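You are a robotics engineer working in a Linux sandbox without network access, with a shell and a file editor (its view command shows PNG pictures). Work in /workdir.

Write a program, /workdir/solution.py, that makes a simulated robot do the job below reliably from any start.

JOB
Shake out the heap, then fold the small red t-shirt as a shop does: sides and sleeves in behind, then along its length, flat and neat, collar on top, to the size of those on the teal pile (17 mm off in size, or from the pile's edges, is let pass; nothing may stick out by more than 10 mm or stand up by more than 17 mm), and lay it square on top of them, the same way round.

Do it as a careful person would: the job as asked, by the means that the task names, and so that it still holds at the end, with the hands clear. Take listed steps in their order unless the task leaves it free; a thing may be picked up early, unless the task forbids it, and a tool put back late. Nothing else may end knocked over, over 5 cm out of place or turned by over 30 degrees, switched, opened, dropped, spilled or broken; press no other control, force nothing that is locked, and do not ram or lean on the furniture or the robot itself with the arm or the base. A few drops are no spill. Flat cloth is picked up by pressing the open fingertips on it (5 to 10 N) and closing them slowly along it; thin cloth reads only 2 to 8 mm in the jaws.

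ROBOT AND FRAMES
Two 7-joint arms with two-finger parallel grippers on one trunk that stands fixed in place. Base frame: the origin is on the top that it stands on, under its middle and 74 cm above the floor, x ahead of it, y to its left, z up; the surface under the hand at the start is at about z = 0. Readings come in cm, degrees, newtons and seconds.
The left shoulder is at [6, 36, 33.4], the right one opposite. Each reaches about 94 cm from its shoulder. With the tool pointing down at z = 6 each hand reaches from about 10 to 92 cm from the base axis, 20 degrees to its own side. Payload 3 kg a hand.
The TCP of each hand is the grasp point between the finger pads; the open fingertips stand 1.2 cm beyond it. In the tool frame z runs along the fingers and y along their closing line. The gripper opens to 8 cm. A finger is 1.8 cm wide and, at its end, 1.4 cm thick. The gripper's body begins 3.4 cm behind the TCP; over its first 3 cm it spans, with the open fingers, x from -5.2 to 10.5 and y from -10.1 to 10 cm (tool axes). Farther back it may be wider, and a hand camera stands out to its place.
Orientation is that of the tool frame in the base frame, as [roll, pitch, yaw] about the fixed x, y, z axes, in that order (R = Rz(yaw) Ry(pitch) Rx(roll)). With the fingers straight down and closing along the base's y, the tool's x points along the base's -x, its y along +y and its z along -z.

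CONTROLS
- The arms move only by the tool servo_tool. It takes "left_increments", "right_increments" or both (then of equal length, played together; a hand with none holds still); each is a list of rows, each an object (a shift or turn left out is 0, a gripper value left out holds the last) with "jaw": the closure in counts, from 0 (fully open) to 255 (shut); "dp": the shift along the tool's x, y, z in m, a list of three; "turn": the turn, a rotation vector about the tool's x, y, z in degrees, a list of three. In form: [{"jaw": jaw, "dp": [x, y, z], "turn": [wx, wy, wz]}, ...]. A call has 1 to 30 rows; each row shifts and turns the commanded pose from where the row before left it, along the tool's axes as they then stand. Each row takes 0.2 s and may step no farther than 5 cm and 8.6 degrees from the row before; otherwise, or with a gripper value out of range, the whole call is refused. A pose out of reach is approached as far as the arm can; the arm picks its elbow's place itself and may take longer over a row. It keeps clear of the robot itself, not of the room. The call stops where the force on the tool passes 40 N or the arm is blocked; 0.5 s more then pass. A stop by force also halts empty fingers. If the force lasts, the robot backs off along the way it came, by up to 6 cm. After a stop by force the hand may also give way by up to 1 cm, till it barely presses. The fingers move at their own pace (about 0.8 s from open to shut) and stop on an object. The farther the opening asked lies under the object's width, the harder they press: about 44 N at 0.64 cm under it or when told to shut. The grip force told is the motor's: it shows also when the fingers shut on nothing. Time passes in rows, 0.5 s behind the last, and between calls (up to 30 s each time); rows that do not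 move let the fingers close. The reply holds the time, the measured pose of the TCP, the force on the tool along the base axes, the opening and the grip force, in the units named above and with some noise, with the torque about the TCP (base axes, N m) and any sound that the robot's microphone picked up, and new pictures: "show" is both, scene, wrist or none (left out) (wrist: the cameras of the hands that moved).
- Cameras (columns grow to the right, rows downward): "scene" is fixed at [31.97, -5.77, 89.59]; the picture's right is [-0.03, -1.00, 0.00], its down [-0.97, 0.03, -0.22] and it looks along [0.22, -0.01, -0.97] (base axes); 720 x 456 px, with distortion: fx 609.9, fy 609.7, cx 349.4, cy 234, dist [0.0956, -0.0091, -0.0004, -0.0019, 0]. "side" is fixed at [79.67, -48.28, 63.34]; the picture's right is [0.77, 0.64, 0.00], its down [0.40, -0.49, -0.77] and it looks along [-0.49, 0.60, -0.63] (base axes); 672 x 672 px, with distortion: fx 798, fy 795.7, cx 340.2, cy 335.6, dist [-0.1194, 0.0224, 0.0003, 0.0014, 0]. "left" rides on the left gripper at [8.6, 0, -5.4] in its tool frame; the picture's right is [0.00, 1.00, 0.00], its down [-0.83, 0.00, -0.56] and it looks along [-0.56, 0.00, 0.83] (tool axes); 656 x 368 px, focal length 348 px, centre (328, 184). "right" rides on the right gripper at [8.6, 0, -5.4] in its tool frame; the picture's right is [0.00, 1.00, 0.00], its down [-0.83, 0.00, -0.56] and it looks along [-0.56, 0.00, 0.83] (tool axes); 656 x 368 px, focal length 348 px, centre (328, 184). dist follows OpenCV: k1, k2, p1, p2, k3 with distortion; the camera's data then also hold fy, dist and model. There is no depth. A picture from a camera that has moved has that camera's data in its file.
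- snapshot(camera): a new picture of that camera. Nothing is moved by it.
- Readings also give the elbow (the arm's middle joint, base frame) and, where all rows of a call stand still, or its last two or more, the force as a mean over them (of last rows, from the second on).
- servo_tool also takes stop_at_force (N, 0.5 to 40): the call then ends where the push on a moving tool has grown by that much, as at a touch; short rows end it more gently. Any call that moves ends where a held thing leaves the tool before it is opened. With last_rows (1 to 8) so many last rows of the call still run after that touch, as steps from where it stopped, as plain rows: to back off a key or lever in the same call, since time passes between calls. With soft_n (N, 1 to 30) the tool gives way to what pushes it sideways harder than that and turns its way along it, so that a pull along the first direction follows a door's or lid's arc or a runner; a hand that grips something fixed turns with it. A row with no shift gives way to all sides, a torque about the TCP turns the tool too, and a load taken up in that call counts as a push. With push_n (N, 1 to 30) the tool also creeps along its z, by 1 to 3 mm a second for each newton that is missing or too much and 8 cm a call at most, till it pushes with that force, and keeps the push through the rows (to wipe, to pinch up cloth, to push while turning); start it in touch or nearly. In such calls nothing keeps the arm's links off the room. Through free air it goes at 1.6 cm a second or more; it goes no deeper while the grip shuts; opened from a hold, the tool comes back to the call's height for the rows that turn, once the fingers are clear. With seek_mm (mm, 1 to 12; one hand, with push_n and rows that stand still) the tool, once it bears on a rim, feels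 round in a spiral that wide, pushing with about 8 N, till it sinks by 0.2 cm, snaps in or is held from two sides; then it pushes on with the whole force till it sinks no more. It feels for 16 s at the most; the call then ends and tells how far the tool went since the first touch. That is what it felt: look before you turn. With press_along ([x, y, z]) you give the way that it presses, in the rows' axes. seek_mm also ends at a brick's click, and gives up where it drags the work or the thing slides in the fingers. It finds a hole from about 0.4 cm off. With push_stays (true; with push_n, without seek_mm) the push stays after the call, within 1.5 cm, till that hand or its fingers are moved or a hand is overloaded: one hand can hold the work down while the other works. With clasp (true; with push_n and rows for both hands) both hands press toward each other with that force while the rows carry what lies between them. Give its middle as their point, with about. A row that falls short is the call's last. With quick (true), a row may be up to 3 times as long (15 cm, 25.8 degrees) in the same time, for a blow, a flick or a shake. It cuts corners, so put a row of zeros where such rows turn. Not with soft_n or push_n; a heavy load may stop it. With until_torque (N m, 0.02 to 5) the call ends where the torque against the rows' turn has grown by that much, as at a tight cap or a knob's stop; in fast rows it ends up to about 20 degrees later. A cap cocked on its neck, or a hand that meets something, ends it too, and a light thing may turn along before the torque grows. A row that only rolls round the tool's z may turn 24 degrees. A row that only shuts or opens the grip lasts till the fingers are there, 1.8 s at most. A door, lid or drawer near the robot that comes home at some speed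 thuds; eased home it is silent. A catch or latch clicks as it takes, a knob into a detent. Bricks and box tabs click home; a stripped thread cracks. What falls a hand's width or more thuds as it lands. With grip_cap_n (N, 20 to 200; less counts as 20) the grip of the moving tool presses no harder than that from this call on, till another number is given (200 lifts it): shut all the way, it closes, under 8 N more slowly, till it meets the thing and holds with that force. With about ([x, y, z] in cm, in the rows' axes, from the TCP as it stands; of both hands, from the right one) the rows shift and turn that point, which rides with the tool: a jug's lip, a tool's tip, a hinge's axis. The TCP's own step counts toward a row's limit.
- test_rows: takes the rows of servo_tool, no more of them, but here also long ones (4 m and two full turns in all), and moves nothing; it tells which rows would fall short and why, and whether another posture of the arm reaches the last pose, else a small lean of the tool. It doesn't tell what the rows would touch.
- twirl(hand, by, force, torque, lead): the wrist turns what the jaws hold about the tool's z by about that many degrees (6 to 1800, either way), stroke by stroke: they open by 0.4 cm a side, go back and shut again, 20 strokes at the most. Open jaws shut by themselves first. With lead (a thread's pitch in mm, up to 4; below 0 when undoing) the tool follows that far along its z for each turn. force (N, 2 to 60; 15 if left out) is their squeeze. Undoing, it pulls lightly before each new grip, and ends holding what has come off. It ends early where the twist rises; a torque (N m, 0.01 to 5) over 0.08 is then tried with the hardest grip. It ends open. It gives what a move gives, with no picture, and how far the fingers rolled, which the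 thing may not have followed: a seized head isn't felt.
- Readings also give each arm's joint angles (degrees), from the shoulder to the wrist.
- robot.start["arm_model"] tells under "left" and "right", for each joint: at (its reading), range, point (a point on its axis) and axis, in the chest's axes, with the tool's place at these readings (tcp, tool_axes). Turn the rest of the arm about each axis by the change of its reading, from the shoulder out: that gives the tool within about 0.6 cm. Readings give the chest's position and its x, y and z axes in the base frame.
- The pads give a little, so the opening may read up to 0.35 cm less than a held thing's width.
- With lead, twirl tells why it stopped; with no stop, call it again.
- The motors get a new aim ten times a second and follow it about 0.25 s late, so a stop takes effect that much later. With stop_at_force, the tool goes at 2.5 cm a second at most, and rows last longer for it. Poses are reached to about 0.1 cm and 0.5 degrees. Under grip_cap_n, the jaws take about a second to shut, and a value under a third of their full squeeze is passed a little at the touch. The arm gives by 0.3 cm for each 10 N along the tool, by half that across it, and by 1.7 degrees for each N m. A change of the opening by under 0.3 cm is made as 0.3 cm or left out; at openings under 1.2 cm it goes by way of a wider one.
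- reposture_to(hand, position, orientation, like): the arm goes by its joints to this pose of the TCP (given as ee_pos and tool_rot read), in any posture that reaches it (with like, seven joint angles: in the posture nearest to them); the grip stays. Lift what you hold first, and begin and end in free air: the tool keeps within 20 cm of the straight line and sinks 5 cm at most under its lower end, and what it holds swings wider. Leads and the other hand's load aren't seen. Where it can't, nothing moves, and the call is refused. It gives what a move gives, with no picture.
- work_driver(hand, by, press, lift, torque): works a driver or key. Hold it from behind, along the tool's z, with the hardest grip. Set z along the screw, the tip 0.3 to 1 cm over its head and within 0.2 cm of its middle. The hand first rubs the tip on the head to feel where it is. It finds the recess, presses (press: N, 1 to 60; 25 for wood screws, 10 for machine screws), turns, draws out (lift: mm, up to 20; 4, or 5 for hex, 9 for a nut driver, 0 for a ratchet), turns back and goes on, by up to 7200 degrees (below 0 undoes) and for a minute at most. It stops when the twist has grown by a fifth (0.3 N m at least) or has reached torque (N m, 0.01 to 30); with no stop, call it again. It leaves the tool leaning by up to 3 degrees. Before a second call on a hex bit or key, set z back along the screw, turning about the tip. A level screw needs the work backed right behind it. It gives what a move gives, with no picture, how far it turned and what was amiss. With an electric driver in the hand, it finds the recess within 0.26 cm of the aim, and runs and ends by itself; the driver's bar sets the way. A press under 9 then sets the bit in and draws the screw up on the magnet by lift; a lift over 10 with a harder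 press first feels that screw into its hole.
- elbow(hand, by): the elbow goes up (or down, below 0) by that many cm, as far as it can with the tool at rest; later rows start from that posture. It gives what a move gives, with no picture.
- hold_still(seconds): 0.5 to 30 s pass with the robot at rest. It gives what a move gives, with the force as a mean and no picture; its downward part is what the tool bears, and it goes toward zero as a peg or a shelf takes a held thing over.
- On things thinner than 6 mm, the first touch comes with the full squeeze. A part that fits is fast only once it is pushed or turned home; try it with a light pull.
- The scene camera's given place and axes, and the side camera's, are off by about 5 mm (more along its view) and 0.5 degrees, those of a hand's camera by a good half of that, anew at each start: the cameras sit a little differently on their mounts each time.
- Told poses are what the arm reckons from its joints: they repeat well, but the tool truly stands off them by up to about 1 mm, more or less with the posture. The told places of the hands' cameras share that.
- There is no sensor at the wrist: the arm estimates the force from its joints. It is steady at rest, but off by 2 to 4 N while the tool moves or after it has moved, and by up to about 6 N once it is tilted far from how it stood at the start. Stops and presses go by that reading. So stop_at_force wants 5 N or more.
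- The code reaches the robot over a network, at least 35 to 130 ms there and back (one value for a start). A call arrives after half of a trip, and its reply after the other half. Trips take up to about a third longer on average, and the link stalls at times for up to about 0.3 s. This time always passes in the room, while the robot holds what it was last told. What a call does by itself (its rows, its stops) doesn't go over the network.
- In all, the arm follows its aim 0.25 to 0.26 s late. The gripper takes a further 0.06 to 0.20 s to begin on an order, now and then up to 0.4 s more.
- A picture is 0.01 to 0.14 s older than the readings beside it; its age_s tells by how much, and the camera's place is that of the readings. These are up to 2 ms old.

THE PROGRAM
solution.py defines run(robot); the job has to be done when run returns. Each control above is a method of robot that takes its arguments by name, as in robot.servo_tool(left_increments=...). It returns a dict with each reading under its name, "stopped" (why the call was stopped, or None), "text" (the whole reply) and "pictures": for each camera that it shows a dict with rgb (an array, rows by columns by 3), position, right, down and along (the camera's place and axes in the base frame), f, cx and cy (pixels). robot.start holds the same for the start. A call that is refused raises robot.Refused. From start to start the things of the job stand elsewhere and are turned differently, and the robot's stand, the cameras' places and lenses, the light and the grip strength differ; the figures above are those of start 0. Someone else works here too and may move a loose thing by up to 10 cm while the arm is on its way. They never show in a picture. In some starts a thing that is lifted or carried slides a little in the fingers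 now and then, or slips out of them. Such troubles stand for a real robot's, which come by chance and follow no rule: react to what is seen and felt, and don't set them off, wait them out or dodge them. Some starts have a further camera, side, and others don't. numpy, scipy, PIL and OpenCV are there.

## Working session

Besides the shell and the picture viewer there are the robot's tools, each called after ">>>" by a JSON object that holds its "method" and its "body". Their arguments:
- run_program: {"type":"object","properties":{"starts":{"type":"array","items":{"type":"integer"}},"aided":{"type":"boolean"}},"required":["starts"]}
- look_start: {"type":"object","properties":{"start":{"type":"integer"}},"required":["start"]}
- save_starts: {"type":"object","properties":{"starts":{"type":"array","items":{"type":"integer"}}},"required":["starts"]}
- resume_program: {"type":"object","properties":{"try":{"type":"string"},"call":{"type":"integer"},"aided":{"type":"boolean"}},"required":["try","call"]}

Start 0 reads:
clock: 0.0
left_ee_pos: [53.81, 17.38, 26.58]
left_tool_rot: [-180.0, 0.0, -179.9]
left_force: [0.0, 0.0, 0.0]
left_ft_torque: [0.0, 0.0, 0.0]
left_finger_gap: 7.99
left_grasp_force: 0.1
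left_joint angles: [15.2, -1.2, 6.1, 130.4, 0.2, 50.8, 21.2]
left_elbow: [13.0, 33.2, 65.2]
right_ee_pos: [44.35, -28.4, 31.32]
right_tool_rot: [-180.0, -0.1, -180.0]
right_force: [0.0, 0.0, 0.0]
right_ft_torque: [0.0, 0.0, 0.0]
right_finger_gap: 7.99
right_grasp_force: 0.1
right_joint angles: [1.6, -26.7, 9.2, 148.3, 4.9, 58.3, 7.2]
right_elbow: [-0.9, -34.9, 65.31]
chest position: [-0.0, 0.0, 33.39]
chest axes: [[1.0, 0.0004, 0.0], [-0.0004, 1.0, 0.0], [0.0, 0.0, 1.0]]
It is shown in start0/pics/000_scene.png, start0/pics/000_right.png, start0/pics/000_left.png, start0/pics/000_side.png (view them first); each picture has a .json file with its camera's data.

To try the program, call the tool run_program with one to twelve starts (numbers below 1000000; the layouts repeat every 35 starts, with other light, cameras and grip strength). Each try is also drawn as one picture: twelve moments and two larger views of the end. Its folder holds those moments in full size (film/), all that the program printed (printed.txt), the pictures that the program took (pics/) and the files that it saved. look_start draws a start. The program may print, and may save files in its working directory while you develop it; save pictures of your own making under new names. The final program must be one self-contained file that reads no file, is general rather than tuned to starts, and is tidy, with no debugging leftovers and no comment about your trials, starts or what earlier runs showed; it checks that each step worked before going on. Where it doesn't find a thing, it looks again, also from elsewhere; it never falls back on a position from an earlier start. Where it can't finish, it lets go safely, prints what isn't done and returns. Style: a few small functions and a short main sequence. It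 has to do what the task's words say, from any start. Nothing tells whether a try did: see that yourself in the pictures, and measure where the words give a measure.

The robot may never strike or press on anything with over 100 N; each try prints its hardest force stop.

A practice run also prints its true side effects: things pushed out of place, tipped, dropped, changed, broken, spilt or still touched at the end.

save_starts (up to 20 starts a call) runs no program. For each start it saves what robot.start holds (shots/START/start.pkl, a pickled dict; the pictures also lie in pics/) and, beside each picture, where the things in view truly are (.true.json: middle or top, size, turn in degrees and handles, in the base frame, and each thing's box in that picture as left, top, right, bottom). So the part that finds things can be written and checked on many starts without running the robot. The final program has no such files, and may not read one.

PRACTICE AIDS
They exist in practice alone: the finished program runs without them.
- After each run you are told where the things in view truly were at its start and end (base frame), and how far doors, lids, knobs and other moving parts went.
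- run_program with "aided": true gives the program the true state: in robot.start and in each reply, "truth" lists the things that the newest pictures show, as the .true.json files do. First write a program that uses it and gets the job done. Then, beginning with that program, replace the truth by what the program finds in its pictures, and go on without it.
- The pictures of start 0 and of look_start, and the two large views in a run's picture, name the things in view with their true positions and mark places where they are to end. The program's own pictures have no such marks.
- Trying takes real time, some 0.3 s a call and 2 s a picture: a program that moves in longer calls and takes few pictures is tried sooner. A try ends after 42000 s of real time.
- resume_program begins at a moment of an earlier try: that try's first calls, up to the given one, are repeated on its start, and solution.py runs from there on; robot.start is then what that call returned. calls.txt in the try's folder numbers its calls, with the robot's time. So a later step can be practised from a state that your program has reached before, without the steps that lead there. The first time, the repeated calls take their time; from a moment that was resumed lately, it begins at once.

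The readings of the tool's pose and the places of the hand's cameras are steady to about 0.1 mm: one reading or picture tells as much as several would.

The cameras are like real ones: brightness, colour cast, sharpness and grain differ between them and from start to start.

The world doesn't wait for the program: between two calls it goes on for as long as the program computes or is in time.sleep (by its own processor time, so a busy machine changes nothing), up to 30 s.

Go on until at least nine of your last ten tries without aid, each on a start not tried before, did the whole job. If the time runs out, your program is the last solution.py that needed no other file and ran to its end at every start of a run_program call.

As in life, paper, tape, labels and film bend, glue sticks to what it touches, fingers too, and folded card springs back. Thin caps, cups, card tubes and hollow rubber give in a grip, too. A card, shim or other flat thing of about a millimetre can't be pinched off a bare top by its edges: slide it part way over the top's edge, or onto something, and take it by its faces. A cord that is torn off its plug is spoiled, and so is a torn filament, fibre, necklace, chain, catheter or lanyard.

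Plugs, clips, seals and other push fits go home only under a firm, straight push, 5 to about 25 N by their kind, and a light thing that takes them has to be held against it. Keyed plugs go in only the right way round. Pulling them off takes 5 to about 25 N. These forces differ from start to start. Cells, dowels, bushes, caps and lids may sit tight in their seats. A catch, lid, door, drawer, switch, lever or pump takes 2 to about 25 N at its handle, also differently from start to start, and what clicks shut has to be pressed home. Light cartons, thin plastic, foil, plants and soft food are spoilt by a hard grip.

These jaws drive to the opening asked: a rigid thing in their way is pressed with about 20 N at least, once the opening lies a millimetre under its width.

```bash
cd /workdir; ls -laR . | head -50; cat start0/pics/*.json; nproc; free -g; python3 -c "import cv2, numpy, scipy; print(cv2.__version__, numpy.__version__, scipy.__version__)"
```

```text
.:
total 16
drwxr-xr-x  4 agent agent 4096 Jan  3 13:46 .
drwxr-xr-x 22 root  root  4096 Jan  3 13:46 ..
drwxr-xr-x  2 agent agent 4096 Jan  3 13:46 pics
drwxr-xr-x  3 agent agent 4096 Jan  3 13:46 start0

./pics:
total 8
drwxr-xr-x 2 agent agent 4096 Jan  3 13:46 .
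drwxr-xr-x 4 agent agent 4096 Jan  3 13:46 ..

./start0:
total 12
drwxr-xr-x 3 agent agent 4096 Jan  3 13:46 .
drwxr-xr-x 4 agent agent 4096 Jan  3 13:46 ..
drwxr-xr-x 2 agent agent 4096 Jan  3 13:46 pics

./start0/pics:
total 1640
drwxr-xr-x 2 agent agent   4096 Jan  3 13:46 .
drwxr-xr-x 3 agent agent   4096 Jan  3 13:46 ..
-rw-r--r-- 1 agent agent    189 Jan  1  1970 000_left.json
-rw-r--r-- 1 agent agent 336752 Jan  1  1970 000_left.png
-rw-r--r-- 1 agent agent    191 Jan  1  1970 000_right.json
-rw-r--r-- 1 agent agent 303782 Jan  1  1970 000_right.png
-rw-r--r-- 1 agent agent    276 Jan  1  1970 000_scene.json
-rw-r--r-- 1 agent agent 382638 Jan  1  1970 000_scene.png
-rw-r--r-- 1 agent agent    269 Jan  1  1970 000_side.json
-rw-r--r-- 1 agent agent 618854 Jan  1  1970 000_side.png
{"position": [45.19, 17.38, 32.04], "right": [0.0, 1.0, 0.0013], "down": [0.8276, -0.0007, 0.5614], "along": [0.5614, 0.0011, -0.8276], "f": 348.0, "cx": 328.0, "cy": 184.0, "age_s": 0.052}{"position": [35.91, -28.31, 36.69], "right": [0.0014, 1.0, 0.0011], "down": [0.828, -0.0018, 0.5607], "along": [0.5607, 0.0001, -0.828], "f": 348.0, "cx": 328.0, "cy": 184.0, "age_s": 0.042}{"position": [31.97, -5.77, 89.59], "right": [-0.0347, -0.9994, 0.0], "down": [-0.9743, 0.0338, -0.2225], "along": [0.2224, -0.0077, -0.9749], "f": 609.9, "cx": 349.4, "cy": 234.0, "fy": 609.7, "dist": [0.0956, -0.0091, -0.0004, -0.0019, 0], "model": "radial", "age_s": 0.024}{"position": [79.67, -48.28, 63.34], "right": [0.77, 0.638, 0.0], "down": [0.4032, -0.4867, -0.7749], "along": [-0.4944, 0.5967, -0.632], "f": 798.0, "cx": 340.2, "cy": 335.6, "fy": 795.7, "dist": [-0.1194, 0.0224, 0.0003, 0.0014, 0], "model": "radial", "age_s": 0.034}2
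               total        used        free      shared  buff/cache   available
Mem:               3           0           3           0           0           3
Swap:              0           0           0
4.12.0 2.3.5 1.16.1
```

View /workdir/start0/pics/000_scene.png

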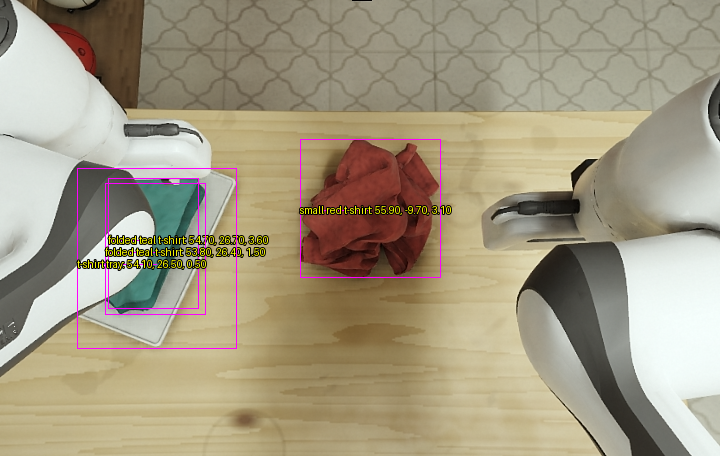

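View /workdir/start0/pics/000_side.png

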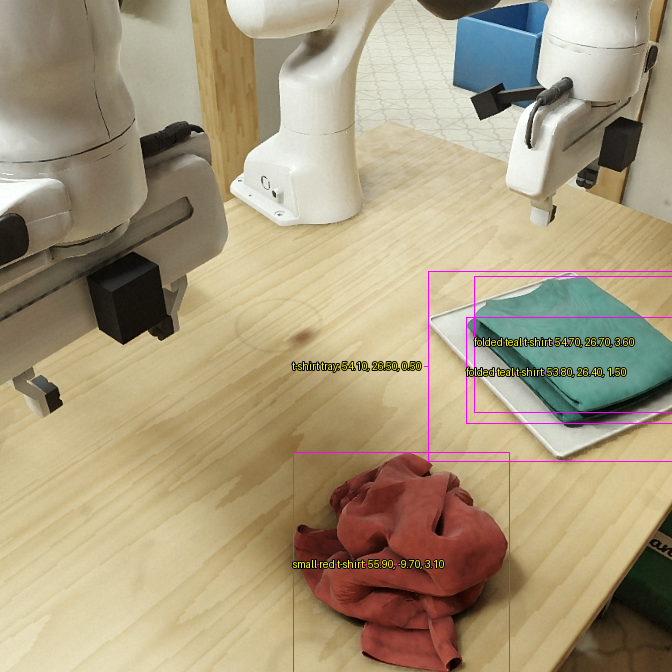

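View /workdir/start0/pics/000_left.png

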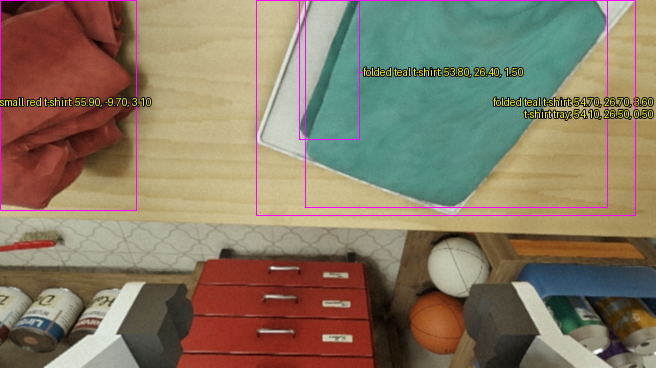

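View /workdir/start0/pics/000_right.png

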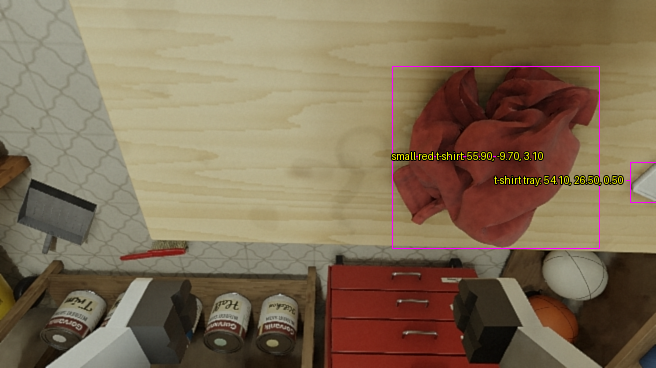

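>>> {"method": "save_starts", "body": {"starts": [0,1,2,3,4,5,6,7,8,9,10,11,12,13,14,15,16,17,18,19]}}

```text
shots/0: start.pkl, pics/000_scene.true.json, pics/000_right.true.json, pics/000_left.true.json, pics/000_side.true.json
shots/1: start.pkl, pics/000_scene.true.json, pics/000_right.true.json, pics/000_left.true.json, pics/000_side.true.json
shots/2: start.pkl, pics/000_scene.true.json, pics/000_right.true.json, pics/000_left.true.json, pics/000_side.true.json
shots/3: start.pkl, pics/000_scene.true.json, pics/000_right.true.json, pics/000_left.true.json, pics/000_side.true.json
shots/4: start.pkl, pics/000_scene.true.json, pics/000_right.true.json, pics/000_left.true.json, pics/000_side.true.json
shots/5: start.pkl, pics/000_scene.true.json, pics/000_right.true.json, pics/000_left.true.json, pics/000_side.true.json
shots/6: start.pkl, pics/000_scene.true.json, pics/000_right.true.json, pics/000_left.true.json, pics/000_side.true.json
shots/7: start.pkl, pics/000_scene.true.json, pics/000_right.true.json, pics/000_left.true.json, pics/000_side.true.json
shots/8: start.pkl, pics/000_scene.true.json, pics/000_right.true.json, pics/000_left.true.json, pics/000_side.true.json
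shots/9: start.pkl, pics/000_scene.true.json, pics/000_right.true.json, pics/000_left.true.json, pics/000_side.true.json
shots/10: start.pkl, pics/000_scene.true.json, pics/000_right.true.json, pics/000_left.true.json, pics/000_side.true.json
shots/11: start.pkl, pics/000_scene.true.json, pics/000_right.true.json, pics/000_left.true.json, pics/000_side.true.json
shots/12: start.pkl, pics/000_scene.true.json, pics/000_right.true.json, pics/000_left.true.json, pics/000_side.true.json
shots/13: start.pkl, pics/000_scene.true.json, pics/000_right.true.json, pics/000_left.true.json, pics/000_side.true.json
shots/14: start.pkl, pics/000_scene.true.json, pics/000_right.true.json, pics/000_left.true.json, pics/000_side.true.json
shots/15: start.pkl, pics/000_scene.true.json, pics/000_right.true.json, pics/000_left.true.json, pics/000_side.true.json
shots/16: start.pkl, pics/000_scene.true.json, pics/000_right.true.json, pics/000_left.true.json, pics/000_side.true.json
shots/17: start.pkl, pics/000_scene.true.json, pics/000_right.true.json, pics/000_left.true.json, pics/000_side.true.json
shots/18: start.pkl, pics/000_scene.true.json, pics/000_right.true.json, pics/000_left.true.json, pics/000_side.true.json
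shots/19: start.pkl, pics/000_scene.true.json, pics/000_right.true.json, pics/000_left.true.json, pics/000_side.true.json
```

>>> {"method": "look_start", "body": {"start": 1}}

```text
clock: 0.0
left_ee_pos: [47.89, 21.71, 34.38]
left_tool_rot: [-180.0, 0.0, -180.0]
left_force: [0.0, 0.0, 0.0]
left_ft_torque: [0.0, 0.0, 0.0]
left_finger_gap: 7.99
left_grasp_force: 0.0
left_joint angles: [6.7, -19.0, 11.3, 136.9, 4.2, 61.8, 15.4]
left_elbow: [3.19, 34.73, 65.92]
right_ee_pos: [53.13, -24.78, 31.84]
right_tool_rot: [-180.0, 0.1, -179.9]
right_force: [0.0, 0.0, 0.0]
right_ft_torque: [0.0, 0.0, 0.0]
right_finger_gap: 7.99
right_grasp_force: 0.0
right_joint angles: [6.7, -10.0, 6.5, 132.0, 1.3, 57.8, 12.3]
right_elbow: [8.49, -34.81, 65.89]
chest position: [0.01, 0.02, 33.4]
chest axes: [[1.0, 0.0, 0.0], [0.0, 1.0, 0.0], [0.0, 0.0, 1.0]]
pictures: runs/002_start1/pics/000_scene.png, runs/002_start1/pics/000_right.png, runs/002_start1/pics/000_left.png, runs/002_start1/pics/000_side.png
```

>>> {"method": "save_starts", "body": {"starts": [20,21,22,23,24,25,26,27,28,29,30,31,32,33,34]}}

```text
shots/20: start.pkl, pics/000_scene.true.json, pics/000_right.true.json, pics/000_left.true.json, pics/000_side.true.json
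shots/21: start.pkl, pics/000_scene.true.json, pics/000_right.true.json, pics/000_left.true.json, pics/000_side.true.json
shots/22: start.pkl, pics/000_scene.true.json, pics/000_right.true.json, pics/000_left.true.json, pics/000_side.true.json
shots/23: start.pkl, pics/000_scene.true.json, pics/000_right.true.json, pics/000_left.true.json, pics/000_side.true.json
shots/24: start.pkl, pics/000_scene.true.json, pics/000_right.true.json, pics/000_left.true.json, pics/000_side.true.json
shots/25: start.pkl, pics/000_scene.true.json, pics/000_right.true.json, pics/000_left.true.json, pics/000_side.true.json
shots/26: start.pkl, pics/000_scene.true.json, pics/000_right.true.json, pics/000_left.true.json, pics/000_side.true.json
shots/27: start.pkl, pics/000_scene.true.json, pics/000_right.true.json, pics/000_left.true.json, pics/000_side.true.json
shots/28: start.pkl, pics/000_scene.true.json, pics/000_right.true.json, pics/000_left.true.json, pics/000_side.true.json
shots/29: start.pkl, pics/000_scene.true.json, pics/000_right.true.json, pics/000_left.true.json, pics/000_side.true.json
shots/30: start.pkl, pics/000_scene.true.json, pics/000_right.true.json, pics/000_left.true.json, pics/000_side.true.json
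shots/31: start.pkl, pics/000_scene.true.json, pics/000_right.true.json, pics/000_left.true.json, pics/000_side.true.json
shots/32: start.pkl, pics/000_scene.true.json, pics/000_right.true.json, pics/000_left.true.json, pics/000_side.true.json
shots/33: start.pkl, pics/000_scene.true.json, pics/000_right.true.json, pics/000_left.true.json, pics/000_side.true.json
shots/34: start.pkl, pics/000_scene.true.json, pics/000_right.true.json, pics/000_left.true.json, pics/000_side.true.json
```

```bash
cd /workdir; cat shots/0/pics/000_scene.true.json; echo; python3 -c "
import pickle
d=pickle.load(open('shots/0/start.pkl','rb'))
for k,v in d.items():
    if k=='pictures':
        for c,p in v.items(): print(c,{a:(b if a!='rgb' else b.shape) for a,b in p.items()})
    else: print(k,repr(v))
"; pip list 2>/dev/null; which gcc g++ cc clang
```

```text
{"time_s": 0.0, "things": [{"name": "small red t-shirt", "centre": [55.9, -9.7, 3.1], "corners": [[47.3, -15.7, 0.5], [65.7, -17.5, 1.9], [64.8, -7.6, 7.4], [48.8, 0.8, 0.2]], "top_z": 10.1, "own_corners": [[59.1, -8.6, 0.8], [56.6, -7.9, 0.1], [50.1, -1.1, 0.1], [58.6, -19.7, 0.2]], "lies_open": 0.21, "neck": [51.5, -11.4, 0.2], "box": [300, 139, 440, 277]}, {"name": "folded teal t-shirt", "centre": [54.7, 26.7, 3.6], "size": [18.9, 22.9, 2.1], "yaw": 68.0, "tilt": 0, "foot_top_z": [2.6, 4.7], "box": [108, 178, 198, 308]}, {"name": "folded teal t-shirt", "centre": [53.8, 26.4, 1.5], "size": [18.9, 22.9, 2.1], "yaw": 65.0, "tilt": 0, "foot_top_z": [0.3, 2.7], "box": [105, 183, 205, 314]}, {"name": "t-shirt tray", "centre": [54.1, 26.5, 0.5], "size": [24.0, 27.0, 0.9], "yaw": 66.0, "tilt": 0, "foot_top_z": [0.0, 0.9], "box": [77, 168, 236, 348]}]}
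stopped None
text 'clock: 0.0\nleft_ee_pos: [53.81, 17.38, 26.58]\nleft_tool_rot: [-180.0, 0.0, -179.9]\nleft_force: [0.0, 0.0, 0.0]\nleft_ft_torque: [0.0, 0.0, 0.0]\nleft_finger_gap: 7.99\nleft_grasp_force: 0.1\nleft_joint angles: [15.2, -1.2, 6.1, 130.4, 0.2, 50.8, 21.2]\nleft_elbow: [13.0, 33.2, 65.2]\nright_ee_pos: [44.35, -28.4, 31.32]\nright_tool_rot: [-180.0, -0.1, -180.0]\nright_force: [0.0, 0.0, 0.0]\nright_ft_torque: [0.0, 0.0, 0.0]\nright_finger_gap: 7.99\nright_grasp_force: 0.1\nright_joint angles: [1.6, -26.7, 9.2, 148.3, 4.9, 58.3, 7.2]\nright_elbow: [-0.9, -34.9, 65.31]\nchest position: [-0.0, 0.0, 33.39]\nchest axes: [[1.0, 0.0004, 0.0], [-0.0004, 1.0, 0.0], [0.0, 0.0, 1.0]]'
clock 0.0
left_ee_pos [53.81, 17.38, 26.58]
left_tool_rot [-180.0, 0.0, -179.9]
left_force [0.0, 0.0, 0.0]
left_ft_torque [0.0, 0.0, 0.0]
left_finger_gap 7.99
left_grasp_force 0.1
left_joint angles [15.2, -1.2, 6.1, 130.4, 0.2, 50.8, 21.2]
left_elbow [13.0, 33.2, 65.2]
right_ee_pos [44.35, -28.4, 31.32]
right_tool_rot [-180.0, -0.1, -180.0]
right_force [0.0, 0.0, 0.0]
right_ft_torque [0.0, 0.0, 0.0]
right_finger_gap 7.99
right_grasp_force 0.1
right_joint angles [1.6, -26.7, 9.2, 148.3, 4.9, 58.3, 7.2]
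right_elbow [-0.9, -34.9, 65.31]
chest position [-0.0, 0.0, 33.39]
chest axes [[1.0, 0.0004, 0.0], [-0.0004, 1.0, 0.0], [0.0, 0.0, 1.0]]
scene {'position': array([31.97, -5.77, 89.59]), 'right': array([-0.0347, -0.9994,  0.    ]), 'down': array([-0.9743,  0.0338, -0.2225]), 'along': array([ 0.2224, -0.0077, -0.9749]), 'f': 609.9, 'cx': 349.4, 'cy': 234.0, 'fy': 609.7, 'dist': array([ 0.0956, -0.0091, -0.0004, -0.0019,  0.    ]), 'model': 'radial', 'age_s': 0.024, 'rgb': (456, 720, 3)}
right {'position': array([ 35.91, -28.31,  36.69]), 'right': array([0.0014, 1.    , 0.0011]), 'down': array([ 0.828 , -0.0018,  0.5607]), 'along': array([ 5.607e-01,  1.000e-04, -8.280e-01]), 'f': 348.0, 'cx': 328.0, 'cy': 184.0, 'age_s': 0.042, 'rgb': (368, 656, 3)}
left {'position': array([45.19, 17.38, 32.04]), 'right': array([0.    , 1.    , 0.0013]), 'down': array([ 8.276e-01, -7.000e-04,  5.614e-01]), 'along': array([ 0.5614,  0.0011, -0.8276]), 'f': 348.0, 'cx': 328.0, 'cy': 184.0, 'age_s': 0.052, 'rgb': (368, 656, 3)}
side {'position': array([ 79.67, -48.28,  63.34]), 'right': array([0.77 , 0.638, 0.   ]), 'down': array([ 0.4032, -0.4867, -0.7749]), 'along': array([-0.4944,  0.5967, -0.632 ]), 'f': 798.0, 'cx': 340.2, 'cy': 335.6, 'fy': 795.7, 'dist': array([-0.1194,  0.0224,  0.0003,  0.0014,  0.    ]), 'model': 'radial', 'age_s': 0.034, 'rgb': (672, 672, 3)}
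arm_model {'left': {'at': [15.19, -1.22, 6.1, 130.42, 0.19, 50.83, 21.22], 'range': [[-164.0, 164.0], [-99.0, 99.0], [-164.0, 164.0], [6.0, 174.0], [-164.0, 164.0], [-33.0, 179.0], [-209.0, 119.0]], 'point': [[6.0, 36.0, 0.0], [6.0, 36.0, 0.0], [5.35, 36.18, 31.6], [13.03, 33.18, 31.77], [45.63, 20.52, 13.89], [45.63, 20.52, 13.89], [53.83, 17.34, 3.19]], 'axis': [[0.0, 0.0, -1.0], [0.2621, 0.965, 0.0], [0.0206, -0.0056, -0.9998], [0.3631, 0.9317, 0.0023], [-0.7225, 0.28, 0.6321], [0.3612, 0.9325, -0.0002], [0.0006, 0.0, 1.0]], 'slides': [False, False, False, False, False, False, False], 'tcp': [53.82, 17.34, -6.81], 'tool_axes': [[-1.0, -0.0008, 0.0006], [-0.0008, 1.0, 0.0], [-0.0006, 0.0, -1.0]]}, 'right': {'at': [1.56, -26.7, 9.18, 148.31, 4.88, 58.28, 7.23], 'range': [[-164.0, 164.0], [-99.0, 99.0], [-164.0, 164.0], [6.0, 174.0], [-164.0, 164.0], [-33.0, 179.0], [-209.0, 119.0]], 'point': [[6.0, -36.0, 0.0], [6.0, -36.0, 0.0], [-8.19, -36.39, 28.23], [-0.96, -34.87, 31.89], [35.63, -29.54, 18.64], [35.63, -29.54, 18.64], [44.34, -28.43, 7.93]], 'axis': [[0.0, 0.0, 1.0], [-0.0272, 0.9996, 0.0], [-0.4492, -0.0122, 0.8933], [-0.1694, 0.9829, -0.0717], [0.8431, 0.1068, -0.5271], [-0.1254, 0.9921, 0.0006], [-0.0015, 0.0004, -1.0]], 'slides': [False, False, False, False, False, False, False], 'tcp': [44.33, -28.42, -2.07], 'tool_axes': [[-1.0, 0.0006, 0.0015], [0.0006, 1.0, 0.0004], [-0.0015, 0.0004, -1.0]]}}which: no gcc in (/usr/local/sbin:/usr/local/bin:/usr/sbin:/usr/bin:/sbin:/bin)
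which: no g++ in (/usr/local/sbin:/usr/local/bin:/usr/sbin:/usr/bin:/sbin:/bin)
which: no cc in (/usr/local/sbin:/usr/local/bin:/usr/sbin:/usr/bin:/sbin:/bin)
which: no clang in (/usr/local/sbin:/usr/local/bin:/usr/sbin:/usr/bin:/sbin:/bin)
```

```bash
cd /workdir; mkdir -p dev viz; cat > dev/sheet0.py <<'E'
import pickle, cv2, numpy as np, json
ims=[]
for s in range(35):
    d=pickle.load(open(f'shots/{s}/start.pkl','rb'))
    im=d['pictures']['scene']['rgb'][:,:,::-1].copy()
    p=d['pictures']['scene']
    t=json.load(open(f'shots/{s}/pics/000_scene.true.json'))['things']
    print(s, list(d['pictures']), p['position'], p['along'], p['f'], im.shape[:2], d['left_ee_pos'], d['right_ee_pos'])
    for x in t: print('     ',x['name'],x['centre'],x.get('size'),x.get('yaw'),x.get('lies_open'),x.get('top_z'))
    im=cv2.resize(im,(400,253),interpolation=cv2.INTER_AREA); cv2.putText(im,str(s),(5,25),0,0.8,(0,0,255),2)
    ims.append(im)
ims.append(ims[0]*0)
for k in range(2):
    sub=ims[k*18:k*18+18]+[ims[0]*0]*2
    cv2.imwrite(f'viz/starts{k}.jpg',np.vstack([np.hstack(sub[i*4:i*4+4]) for i in range(5)]))
E
python3 dev/sheet0.py; python3 -c "
import pkgutil
print([m.name for m in pkgutil.iter_modules() if 'site-packages' in str(m.module_finder) or 'dist-packages' in str(m.module_finder)])"; python3 --version
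```

```text
0 ['scene', 'right', 'left', 'side'] [31.97 -5.77 89.59] [ 0.2224 -0.0077 -0.9749] 609.9 (456, 720) [53.81, 17.38, 26.58] [44.35, -28.4, 31.32]
      small red t-shirt [55.9, -9.7, 3.1] None None 0.21 10.1
      folded teal t-shirt [54.7, 26.7, 3.6] [18.9, 22.9, 2.1] 68.0 None None
      folded teal t-shirt [53.8, 26.4, 1.5] [18.9, 22.9, 2.1] 65.0 None None
      t-shirt tray [54.1, 26.5, 0.5] [24.0, 27.0, 0.9] 66.0 None None
1 ['scene', 'right', 'left', 'side'] [71.2  10.59 87.43] [-0.3638 -0.1898 -0.9119] 609.9 (456, 720) [47.89, 21.71, 34.38] [53.13, -24.78, 31.84]
      small red t-shirt [56.5, -6.6, 3.1] None None 0.21 10.1
      folded teal t-shirt [48.5, 34.9, 3.6] [18.9, 22.9, 2.1] 112.0 None None
      folded teal t-shirt [47.7, 33.6, 1.5] [18.9, 22.9, 2.1] 110.0 None None
      t-shirt tray [48.2, 34.3, 0.5] [24.0, 27.0, 0.9] 111.0 None None
2 ['scene', 'right', 'left', 'side'] [ 24.6  -25.8   91.87] [ 0.2745  0.3618 -0.8909] 609.9 (456, 720) [61.13, 12.02, 29.22] [58.53, -36.53, 26.18]
      small red t-shirt [53.0, -3.0, 3.1] None None 0.22 10.1
      folded teal t-shirt [54.5, 29.7, 3.6] [18.9, 22.9, 2.1] 87.0 None None
      folded teal t-shirt [53.3, 29.2, 1.5] [18.9, 22.9, 2.1] 84.0 None None
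      t-shirt tray [53.9, 29.3, 0.5] [24.0, 27.0, 0.9] 86.0 None None
3 ['scene', 'right', 'left', 'side'] [20.67 16.74 88.94] [ 0.339  -0.1984 -0.9196] 609.9 (456, 720) [52.52, 29.35, 29.38] [52.37, -13.01, 35.35]
      small red t-shirt [52.9, 5.7, 3.1] None None 0.22 10.1
      folded teal t-shirt [37.0, 48.9, 3.6] [18.9, 22.9, 2.1] 99.0 None None
      folded teal t-shirt [36.0, 48.9, 1.5] [18.9, 22.9, 2.1] 96.0 None None
      t-shirt tray [36.6, 48.4, 0.5] [24.0, 27.0, 0.9] 98.0 None None
4 ['scene', 'right', 'left', 'side'] [61.37 -9.45 95.39] [-0.3032  0.1695 -0.9377] 609.9 (456, 720) [59.61, 36.02, 26.43] [55.62, -19.17, 33.87]
      small red t-shirt [49.7, 8.1, 3.1] None None 0.21 10.1
5 ['scene', 'right', 'left', 'side'] [ 19.67 -28.63  87.64] [ 0.401   0.2592 -0.8786] 609.9 (456, 720) [55.18, 1.96, 33.26] [43.07, -39.47, 35.48]
      small red t-shirt [55.0, -20.3, 3.1] None None 0.21 10.1
      folded teal t-shirt [60.7, 16.0, 3.6] [18.9, 22.9, 2.1] 78.0 None None
      folded teal t-shirt [59.6, 15.8, 1.5] [18.9, 22.9, 2.1] 76.0 None None
      t-shirt tray [60.1, 15.7, 0.5] [24.0, 27.0, 0.9] 77.0 None None
6 ['scene', 'right', 'left', 'side'] [30.51 -6.81 94.02] [ 0.1994 -0.0891 -0.9759] 609.9 (456, 720) [58.68, 9.76, 30.94] [45.08, -41.79, 29.99]
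      small red t-shirt [58.3, -13.8, 3.1] None None 0.21 10.1
      folded teal t-shirt [57.7, 18.8, 3.6] [18.9, 22.9, 2.1] 84.0 None None
      folded teal t-shirt [56.4, 18.3, 1.5] [18.9, 22.9, 2.1] 81.0 None None
      t-shirt tray [57.2, 18.4, 0.5] [24.0, 27.0, 0.9] 82.0 None None
7 ['scene', 'right', 'left', 'side'] [58.89 -9.88 93.4 ] [-0.2632  0.0932 -0.9602] 609.9 (456, 720) [59.1, 12.89, 32.13] [59.4, -26.53, 34.83]
      small red t-shirt [52.5, -2.3, 3.1] None None 0.22 10.1
      folded teal t-shirt [53.8, 30.9, 3.6] [18.9, 22.9, 2.1] 89.0 None None
      folded teal t-shirt [52.6, 30.2, 1.5] [18.9, 22.9, 2.1] 86.0 None None
      t-shirt tray [53.3, 30.4, 0.5] [24.0, 27.0, 0.9] 87.0 None None
8 ['scene', 'right', 'left', 'side'] [28.09  1.37 92.33] [ 0.1526 -0.1393 -0.9784] 609.9 (456, 720) [60.47, 16.28, 27.1] [45.35, -27.15, 30.17]
      small red t-shirt [46.0, -3.9, 3.1] None None 0.21 10.1
      folded teal t-shirt [53.3, 27.8, 3.6] [18.9, 22.9, 2.1] 88.0 None None
      folded teal t-shirt [52.0, 26.9, 1.5] [18.9, 22.9, 2.1] 85.0 None None
      t-shirt tray [52.8, 27.4, 0.5] [24.0, 27.0, 0.9] 87.0 None None
9 ['scene', 'right', 'left', 'side'] [ 16.76 -26.39  92.74] [ 0.3343  0.3429 -0.8779] 609.9 (456, 720) [55.49, 7.3, 29.61] [52.63, -39.44, 35.06]
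      small red t-shirt [49.1, -13.0, 3.1] None None 0.21 10.1
      folded teal t-shirt [54.0, 29.9, 3.6] [18.9, 22.9, 2.1] 87.0 None None
      folded teal t-shirt [52.7, 29.0, 1.5] [18.9, 22.9, 2.1] 84.0 None None
      t-shirt tray [53.5, 29.5, 0.5] [24.0, 27.0, 0.9] 86.0 None None
10 ['scene', 'right', 'left', 'side'] [80.56 -3.65 87.72] [-0.4397 -0.1261 -0.8892] 609.9 (456, 720) [61.41, 16.01, 30.69] [47.27, -26.29, 35.56]
      small red t-shirt [59.2, -4.3, 3.1] None None 0.22 10.1
      folded teal t-shirt [26.2, 22.0, 3.6] [18.9, 22.9, 2.1] 124.0 None None
11 ['scene', 'right', 'left', 'side'] [22.04 15.65 89.71] [ 0.3333 -0.3493 -0.8757] 609.9 (456, 720) [52.48, 19.89, 34.9] [49.41, -28.85, 33.59]
      small red t-shirt [53.8, -6.5, 3.1] None None 0.21 10.1
      folded teal t-shirt [57.7, 28.2, 3.6] [18.9, 22.9, 2.1] 86.0 None None
      folded teal t-shirt [56.5, 27.8, 1.5] [18.9, 22.9, 2.1] 84.0 None None
      t-shirt tray [57.2, 27.8, 0.5] [24.0, 27.0, 0.9] 85.0 None None
12 ['scene', 'right', 'left', 'side'] [ 26.29 -22.29  88.02] [ 0.2892  0.3931 -0.8728] 609.9 (456, 720) [61.2, 18.55, 26.89] [56.56, -25.47, 30.12]
      small red t-shirt [56.6, 4.5, 3.1] None None 0.21 10.1
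      folded teal t-shirt [50.5, 39.4, 3.6] [18.9, 22.9, 2.1] 108.0 None None
      folded teal t-shirt [49.5, 38.1, 1.5] [18.9, 22.9, 2.1] 105.0 None None
      t-shirt tray [50.1, 38.8, 0.5] [24.0, 27.0, 0.9] 106.0 None None
13 ['scene', 'right', 'left', 'side'] [ 70.02   4.86 104.48] [-0.5803 -0.0325 -0.8137] 609.9 (456, 720) [52.78, 29.15, 34.91] [65.35, -16.62, 30.17]
      small red t-shirt [21.4, 4.4, 3.1] None None 0.21 10.1
      folded teal t-shirt [44.8, 32.5, 3.6] [18.9, 22.9, 2.1] 60.0 None None
      folded teal t-shirt [43.2, 32.3, 1.5] [18.9, 22.9, 2.1] 57.0 None None
      t-shirt tray [44.1, 32.4, 0.5] [24.0, 27.0, 0.9] 58.0 None None
14 ['scene', 'right', 'left', 'side'] [ 68.78 -11.98  92.95] [-0.3906  0.0234 -0.9203] 609.9 (456, 720) [54.67, 10.17, 31.36] [48.29, -42.06, 35.25]
      small red t-shirt [50.7, -10.9, 3.1] None None 0.21 10.1
      folded teal t-shirt [58.3, 24.2, 3.6] [18.9, 22.9, 2.1] 67.0 None None
      folded teal t-shirt [57.4, 24.7, 1.5] [18.9, 22.9, 2.1] 64.0 None None
      t-shirt tray [57.6, 24.0, 0.5] [24.0, 27.0, 0.9] 66.0 None None
15 ['scene', 'right', 'left', 'side'] [27.83 -2.54 88.59] [ 0.1636  0.0461 -0.9854] 609.9 (456, 720) [52.85, 20.14, 26.21] [49.59, -16.82, 27.96]
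      small red t-shirt [47.1, 1.6, 3.1] None None 0.22 10.1
      folded teal t-shirt [47.5, 37.5, 3.6] [18.9, 22.9, 2.1] 90.0 None None
      folded teal t-shirt [46.5, 37.5, 1.5] [18.9, 22.9, 2.1] 87.0 None None
      t-shirt tray [46.9, 37.1, 0.5] [24.0, 27.0, 0.9] 89.0 None None
16 ['scene', 'right', 'left', 'side'] [52.   -1.43 93.9 ] [-0.0951 -0.0131 -0.9954] 609.9 (456, 720) [56.18, 22.86, 28.38] [60.49, -26.18, 34.57]
      small red t-shirt [61.8, -2.3, 3.1] None None 0.21 10.1
      folded teal t-shirt [31.4, 15.9, 3.6] [18.9, 22.9, 2.1] 131.0 None None
      folded teal t-shirt [30.5, 15.4, 1.5] [18.9, 22.9, 2.1] 128.0 None None
      t-shirt tray [31.3, 15.2, 0.5] [24.0, 27.0, 0.9] 130.0 None None
17 ['scene', 'right', 'left', 'side'] [24.21  2.65 93.38] [ 0.3093 -0.2084 -0.9278] 609.9 (456, 720) [64.2, 13.96, 34.66] [46.33, -34.85, 35.83]
      small red t-shirt [55.4, -19.3, 3.1] None None 0.21 10.1
      folded teal t-shirt [60.3, 29.3, 3.6] [18.9, 22.9, 2.1] 65.0 None None
      folded teal t-shirt [59.4, 29.4, 1.5] [18.9, 22.9, 2.1] 63.0 None None
      t-shirt tray [59.7, 29.1, 0.5] [24.0, 27.0, 0.9] 64.0 None None
18 ['scene', 'right', 'left', 'side'] [78.32  8.37 91.85] [-0.434  -0.1567 -0.8872] 609.9 (456, 720) [58.85, 18.55, 37.12] [58.18, -34.1, 33.06]
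      small red t-shirt [55.4, -9.0, 3.1] None None 0.21 10.0
      folded teal t-shirt [34.6, 17.3, 3.6] [18.9, 22.9, 2.1] 142.0 None None
      folded teal t-shirt [34.3, 16.0, 1.5] [18.9, 22.9, 2.1] 139.0 None None
      t-shirt tray [34.7, 16.7, 0.5] [24.0, 27.0, 0.9] 141.0 None None
19 ['scene', 'right', 'left', 'side'] [ 51.   -36.64  89.58] [-0.1279  0.1672 -0.9776] 609.9 (456, 720) [53.96, -7.44, 34.23] [36.53, -45.35, 28.67]
      small red t-shirt [52.1, -36.8, 3.1] None None 0.22 10.1
      folded teal t-shirt [55.6, 0.2, 3.6] [18.9, 22.9, 2.1] 72.0 None None
      folded teal t-shirt [54.7, 0.7, 1.5] [18.9, 22.9, 2.1] 69.0 None None
      t-shirt tray [54.9, -0.1, 0.5] [24.0, 27.0, 0.9] 71.0 None None
20 ['scene', 'right', 'left', 'side'] [ 50.15 -15.24  93.1 ] [-0.2314  0.1562 -0.9602] 609.9 (456, 720) [58.0, 21.92, 30.03] [52.13, -25.35, 27.62]
      small red t-shirt [47.5, -5.2, 3.1] None None 0.21 10.1
      folded teal t-shirt [53.1, 28.4, 3.6] [18.9, 22.9, 2.1] 64.0 None None
      folded teal t-shirt [52.2, 28.8, 1.5] [18.9, 22.9, 2.1] 62.0 None None
      t-shirt tray [52.5, 28.2, 0.5] [24.0, 27.0, 0.9] 63.0 None None
21 ['scene', 'right', 'left', 'side'] [ 49.88 -26.4   96.01] [-0.1557  0.2219 -0.9626] 609.9 (456, 720) [57.43, 9.89, 30.38] [56.02, -39.83, 30.48]
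      small red t-shirt [51.0, -16.7, 3.1] None None 0.21 10.1
      folded teal t-shirt [53.2, 28.4, 3.6] [18.9, 22.9, 2.1] 98.0 None None
      folded teal t-shirt [52.1, 27.6, 1.5] [18.9, 22.9, 2.1] 96.0 None None
      t-shirt tray [52.7, 27.8, 0.5] [24.0, 27.0, 0.9] 97.0 None None
22 ['scene', 'right', 'left', 'side'] [31.35 -2.82 94.43] [ 0.1538  0.0433 -0.9871] 609.9 (456, 720) [56.12, 25.34, 30.05] [52.71, -25.45, 26.44]
      small red t-shirt [54.4, -5.0, 3.1] None None 0.21 10.1
      folded teal t-shirt [54.2, 29.6, 3.6] [18.9, 22.9, 2.1] 89.0 None None
      folded teal t-shirt [52.9, 29.0, 1.5] [18.9, 22.9, 2.1] 86.0 None None
      t-shirt tray [53.7, 29.1, 0.5] [24.0, 27.0, 0.9] 87.0 None None
23 ['scene', 'right', 'left', 'side'] [ 24.14 -22.82  91.46] [ 0.3151  0.2981 -0.901 ] 609.9 (456, 720) [65.95, 8.42, 27.01] [55.59, -37.61, 29.66]
      small red t-shirt [54.0, -7.5, 3.1] None None 0.21 10.0
      folded teal t-shirt [57.4, 32.4, 3.6] [18.9, 22.9, 2.1] 97.0 None None
      folded teal t-shirt [56.3, 31.6, 1.5] [18.9, 22.9, 2.1] 95.0 None None
      t-shirt tray [56.9, 31.9, 0.5] [24.0, 27.0, 0.9] 96.0 None None
24 ['scene', 'right', 'left', 'side'] [ 19.08 -24.96  87.15] [ 0.4085  0.254  -0.8767] 609.9 (456, 720) [55.69, 5.53, 28.37] [52.56, -38.7, 31.77]
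      small red t-shirt [59.2, -15.9, 3.1] None None 0.22 10.1
      folded teal t-shirt [60.7, 20.6, 3.6] [18.9, 22.9, 2.1] 97.0 None None
      folded teal t-shirt [59.6, 19.8, 1.5] [18.9, 22.9, 2.1] 95.0 None None
      t-shirt tray [60.3, 20.1, 0.5] [24.0, 27.0, 0.9] 96.0 None None
25 ['scene', 'right', 'left', 'side'] [61.34 -6.24 98.94] [-0.3158 -0.0274 -0.9484] 609.9 (456, 720) [66.51, 21.49, 33.46] [43.02, -30.5, 27.39]
      small red t-shirt [50.2, -15.0, 3.1] None None 0.22 10.1
      folded teal t-shirt [55.8, 34.7, 3.6] [18.9, 22.9, 2.1] 86.0 None None
      folded teal t-shirt [54.5, 34.0, 1.5] [18.9, 22.9, 2.1] 83.0 None None
      t-shirt tray [55.2, 34.3, 0.5] [24.0, 27.0, 0.9] 84.0 None None
26 ['scene', 'right', 'left', 'side'] [69.97 -6.61 91.31] [-0.3632 -0.0309 -0.9312] 609.9 (456, 720) [66.36, 12.55, 31.66] [43.65, -29.12, 32.77]
      small red t-shirt [55.9, -14.2, 3.1] None None 0.21 10.1
      folded teal t-shirt [57.7, 21.9, 3.6] [18.9, 22.9, 2.1] 105.0 None None
      folded teal t-shirt [56.9, 21.3, 1.5] [18.9, 22.9, 2.1] 103.0 None None
      t-shirt tray [57.3, 21.3, 0.5] [24.0, 27.0, 0.9] 104.0 None None
27 ['scene', 'right', 'left', 'side'] [23.73  8.78 94.2 ] [ 0.1987  0.0576 -0.9784] 609.9 (456, 720) [45.98, 39.32, 35.6] [68.16, -3.99, 26.87]
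      small red t-shirt [47.9, 19.3, 3.1] None None 0.21 10.1
      folded teal t-shirt [39.8, 50.1, 3.6] [18.9, 22.9, 2.1] 108.0 None None
      folded teal t-shirt [38.8, 49.1, 1.5] [18.9, 22.9, 2.1] 105.0 None None
      t-shirt tray [39.5, 49.5, 0.5] [24.0, 27.0, 0.9] 106.0 None None
28 ['scene', 'right', 'left', 'side'] [28.92 -7.82 91.61] [ 0.2946  0.0349 -0.955 ] 609.9 (456, 720) [65.23, 15.39, 37.16] [50.04, -25.01, 26.46]
      small red t-shirt [59.1, -11.7, 3.1] None None 0.21 10.1
      folded teal t-shirt [49.7, 34.3, 3.6] [18.9, 22.9, 2.1] 93.0 None None
      folded teal t-shirt [48.6, 34.5, 1.5] [18.9, 22.9, 2.1] 90.0 None None
      t-shirt tray [49.2, 33.8, 0.5] [24.0, 27.0, 0.9] 91.0 None None
29 ['scene', 'right', 'left', 'side'] [22.12 19.15 86.76] [ 0.3573 -0.2544 -0.8986] 609.9 (456, 720) [47.97, 26.76, 32.22] [51.39, -13.46, 34.45]
      small red t-shirt [52.5, 1.4, 3.1] None None 0.22 10.1
      folded teal t-shirt [45.9, 43.0, 3.6] [18.9, 22.9, 2.1] 108.0 None None
      folded teal t-shirt [45.0, 41.7, 1.5] [18.9, 22.9, 2.1] 106.0 None None
      t-shirt tray [45.5, 42.4, 0.5] [24.0, 27.0, 0.9] 107.0 None None
30 ['scene', 'right', 'left', 'side'] [ 22.88 -24.63  87.14] [ 0.3555  0.1297 -0.9256] 609.9 (456, 720) [54.32, -3.71, 31.09] [48.83, -44.12, 29.34]
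      small red t-shirt [51.5, -25.8, 3.1] None None 0.21 10.1
      folded teal t-shirt [57.3, 13.9, 3.6] [18.9, 22.9, 2.1] 95.0 None None
      folded teal t-shirt [56.1, 12.9, 1.5] [18.9, 22.9, 2.1] 93.0 None None
      t-shirt tray [56.8, 13.4, 0.5] [24.0, 27.0, 0.9] 94.0 None None
31 ['scene', 'right', 'left', 'side'] [37.28  2.78 96.24] [ 0.0503 -0.0185 -0.9986] 609.9 (456, 720) [57.2, 31.26, 34.05] [50.24, -17.03, 30.84]
      small red t-shirt [53.8, -4.4, 3.1] None None 0.22 10.1
      folded teal t-shirt [50.7, 43.3, 3.6] [18.9, 22.9, 2.1] 75.0 None None
      folded teal t-shirt [49.7, 43.4, 1.5] [18.9, 22.9, 2.1] 72.0 None None
      t-shirt tray [50.1, 43.0, 0.5] [24.0, 27.0, 0.9] 73.0 None None
32 ['scene', 'right', 'left', 'side'] [ 23.27 -16.11  91.43] [ 0.3337  0.2305 -0.9141] 609.9 (456, 720) [57.8, 11.9, 34.82] [50.46, -29.29, 28.69]
      small red t-shirt [46.8, -8.4, 3.1] None None 0.21 10.0
      folded teal t-shirt [50.4, 35.0, 3.6] [18.9, 22.9, 2.1] 105.0 None None
      folded teal t-shirt [49.4, 33.8, 1.5] [18.9, 22.9, 2.1] 102.0 None None
      t-shirt tray [50.0, 34.4, 0.5] [24.0, 27.0, 0.9] 104.0 None None
33 ['scene', 'right', 'left', 'side'] [ 26.03 -17.93  91.31] [ 0.3039  0.1371 -0.9428] 609.9 (456, 720) [55.77, 4.68, 33.38] [42.76, -38.03, 34.44]
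      small red t-shirt [51.5, -10.1, 3.1] None None 0.22 10.1
      folded teal t-shirt [56.9, 18.8, 3.6] [18.9, 22.9, 2.1] 71.0 None None
      folded teal t-shirt [56.0, 19.3, 1.5] [18.9, 22.9, 2.1] 69.0 None None
      t-shirt tray [56.2, 18.6, 0.5] [24.0, 27.0, 0.9] 70.0 None None
34 ['scene', 'right', 'left', 'side'] [22.67 28.41 91.8 ] [ 0.2851 -0.3915 -0.8749] 609.9 (456, 720) [48.06, 36.91, 28.75] [59.75, -10.78, 30.4]
      small red t-shirt [50.6, 2.8, 3.1] None None 0.22 10.0
      folded teal t-shirt [43.0, 48.4, 3.6] [18.9, 22.9, 2.1] 74.0 None None
      folded teal t-shirt [42.1, 47.8, 1.5] [18.9, 22.9, 2.1] 71.0 None None
      t-shirt tray [42.4, 48.1, 0.5] [24.0, 27.0, 0.9] 73.0 None None
['OpenGL', 'PIL', 'absl', 'etils', 'fsspec', 'glfw', 'importlib_resources', 'mujoco', 'numpy', 'scipy', 'typing_extensions', 'zipp']
Python 3.13.15
```

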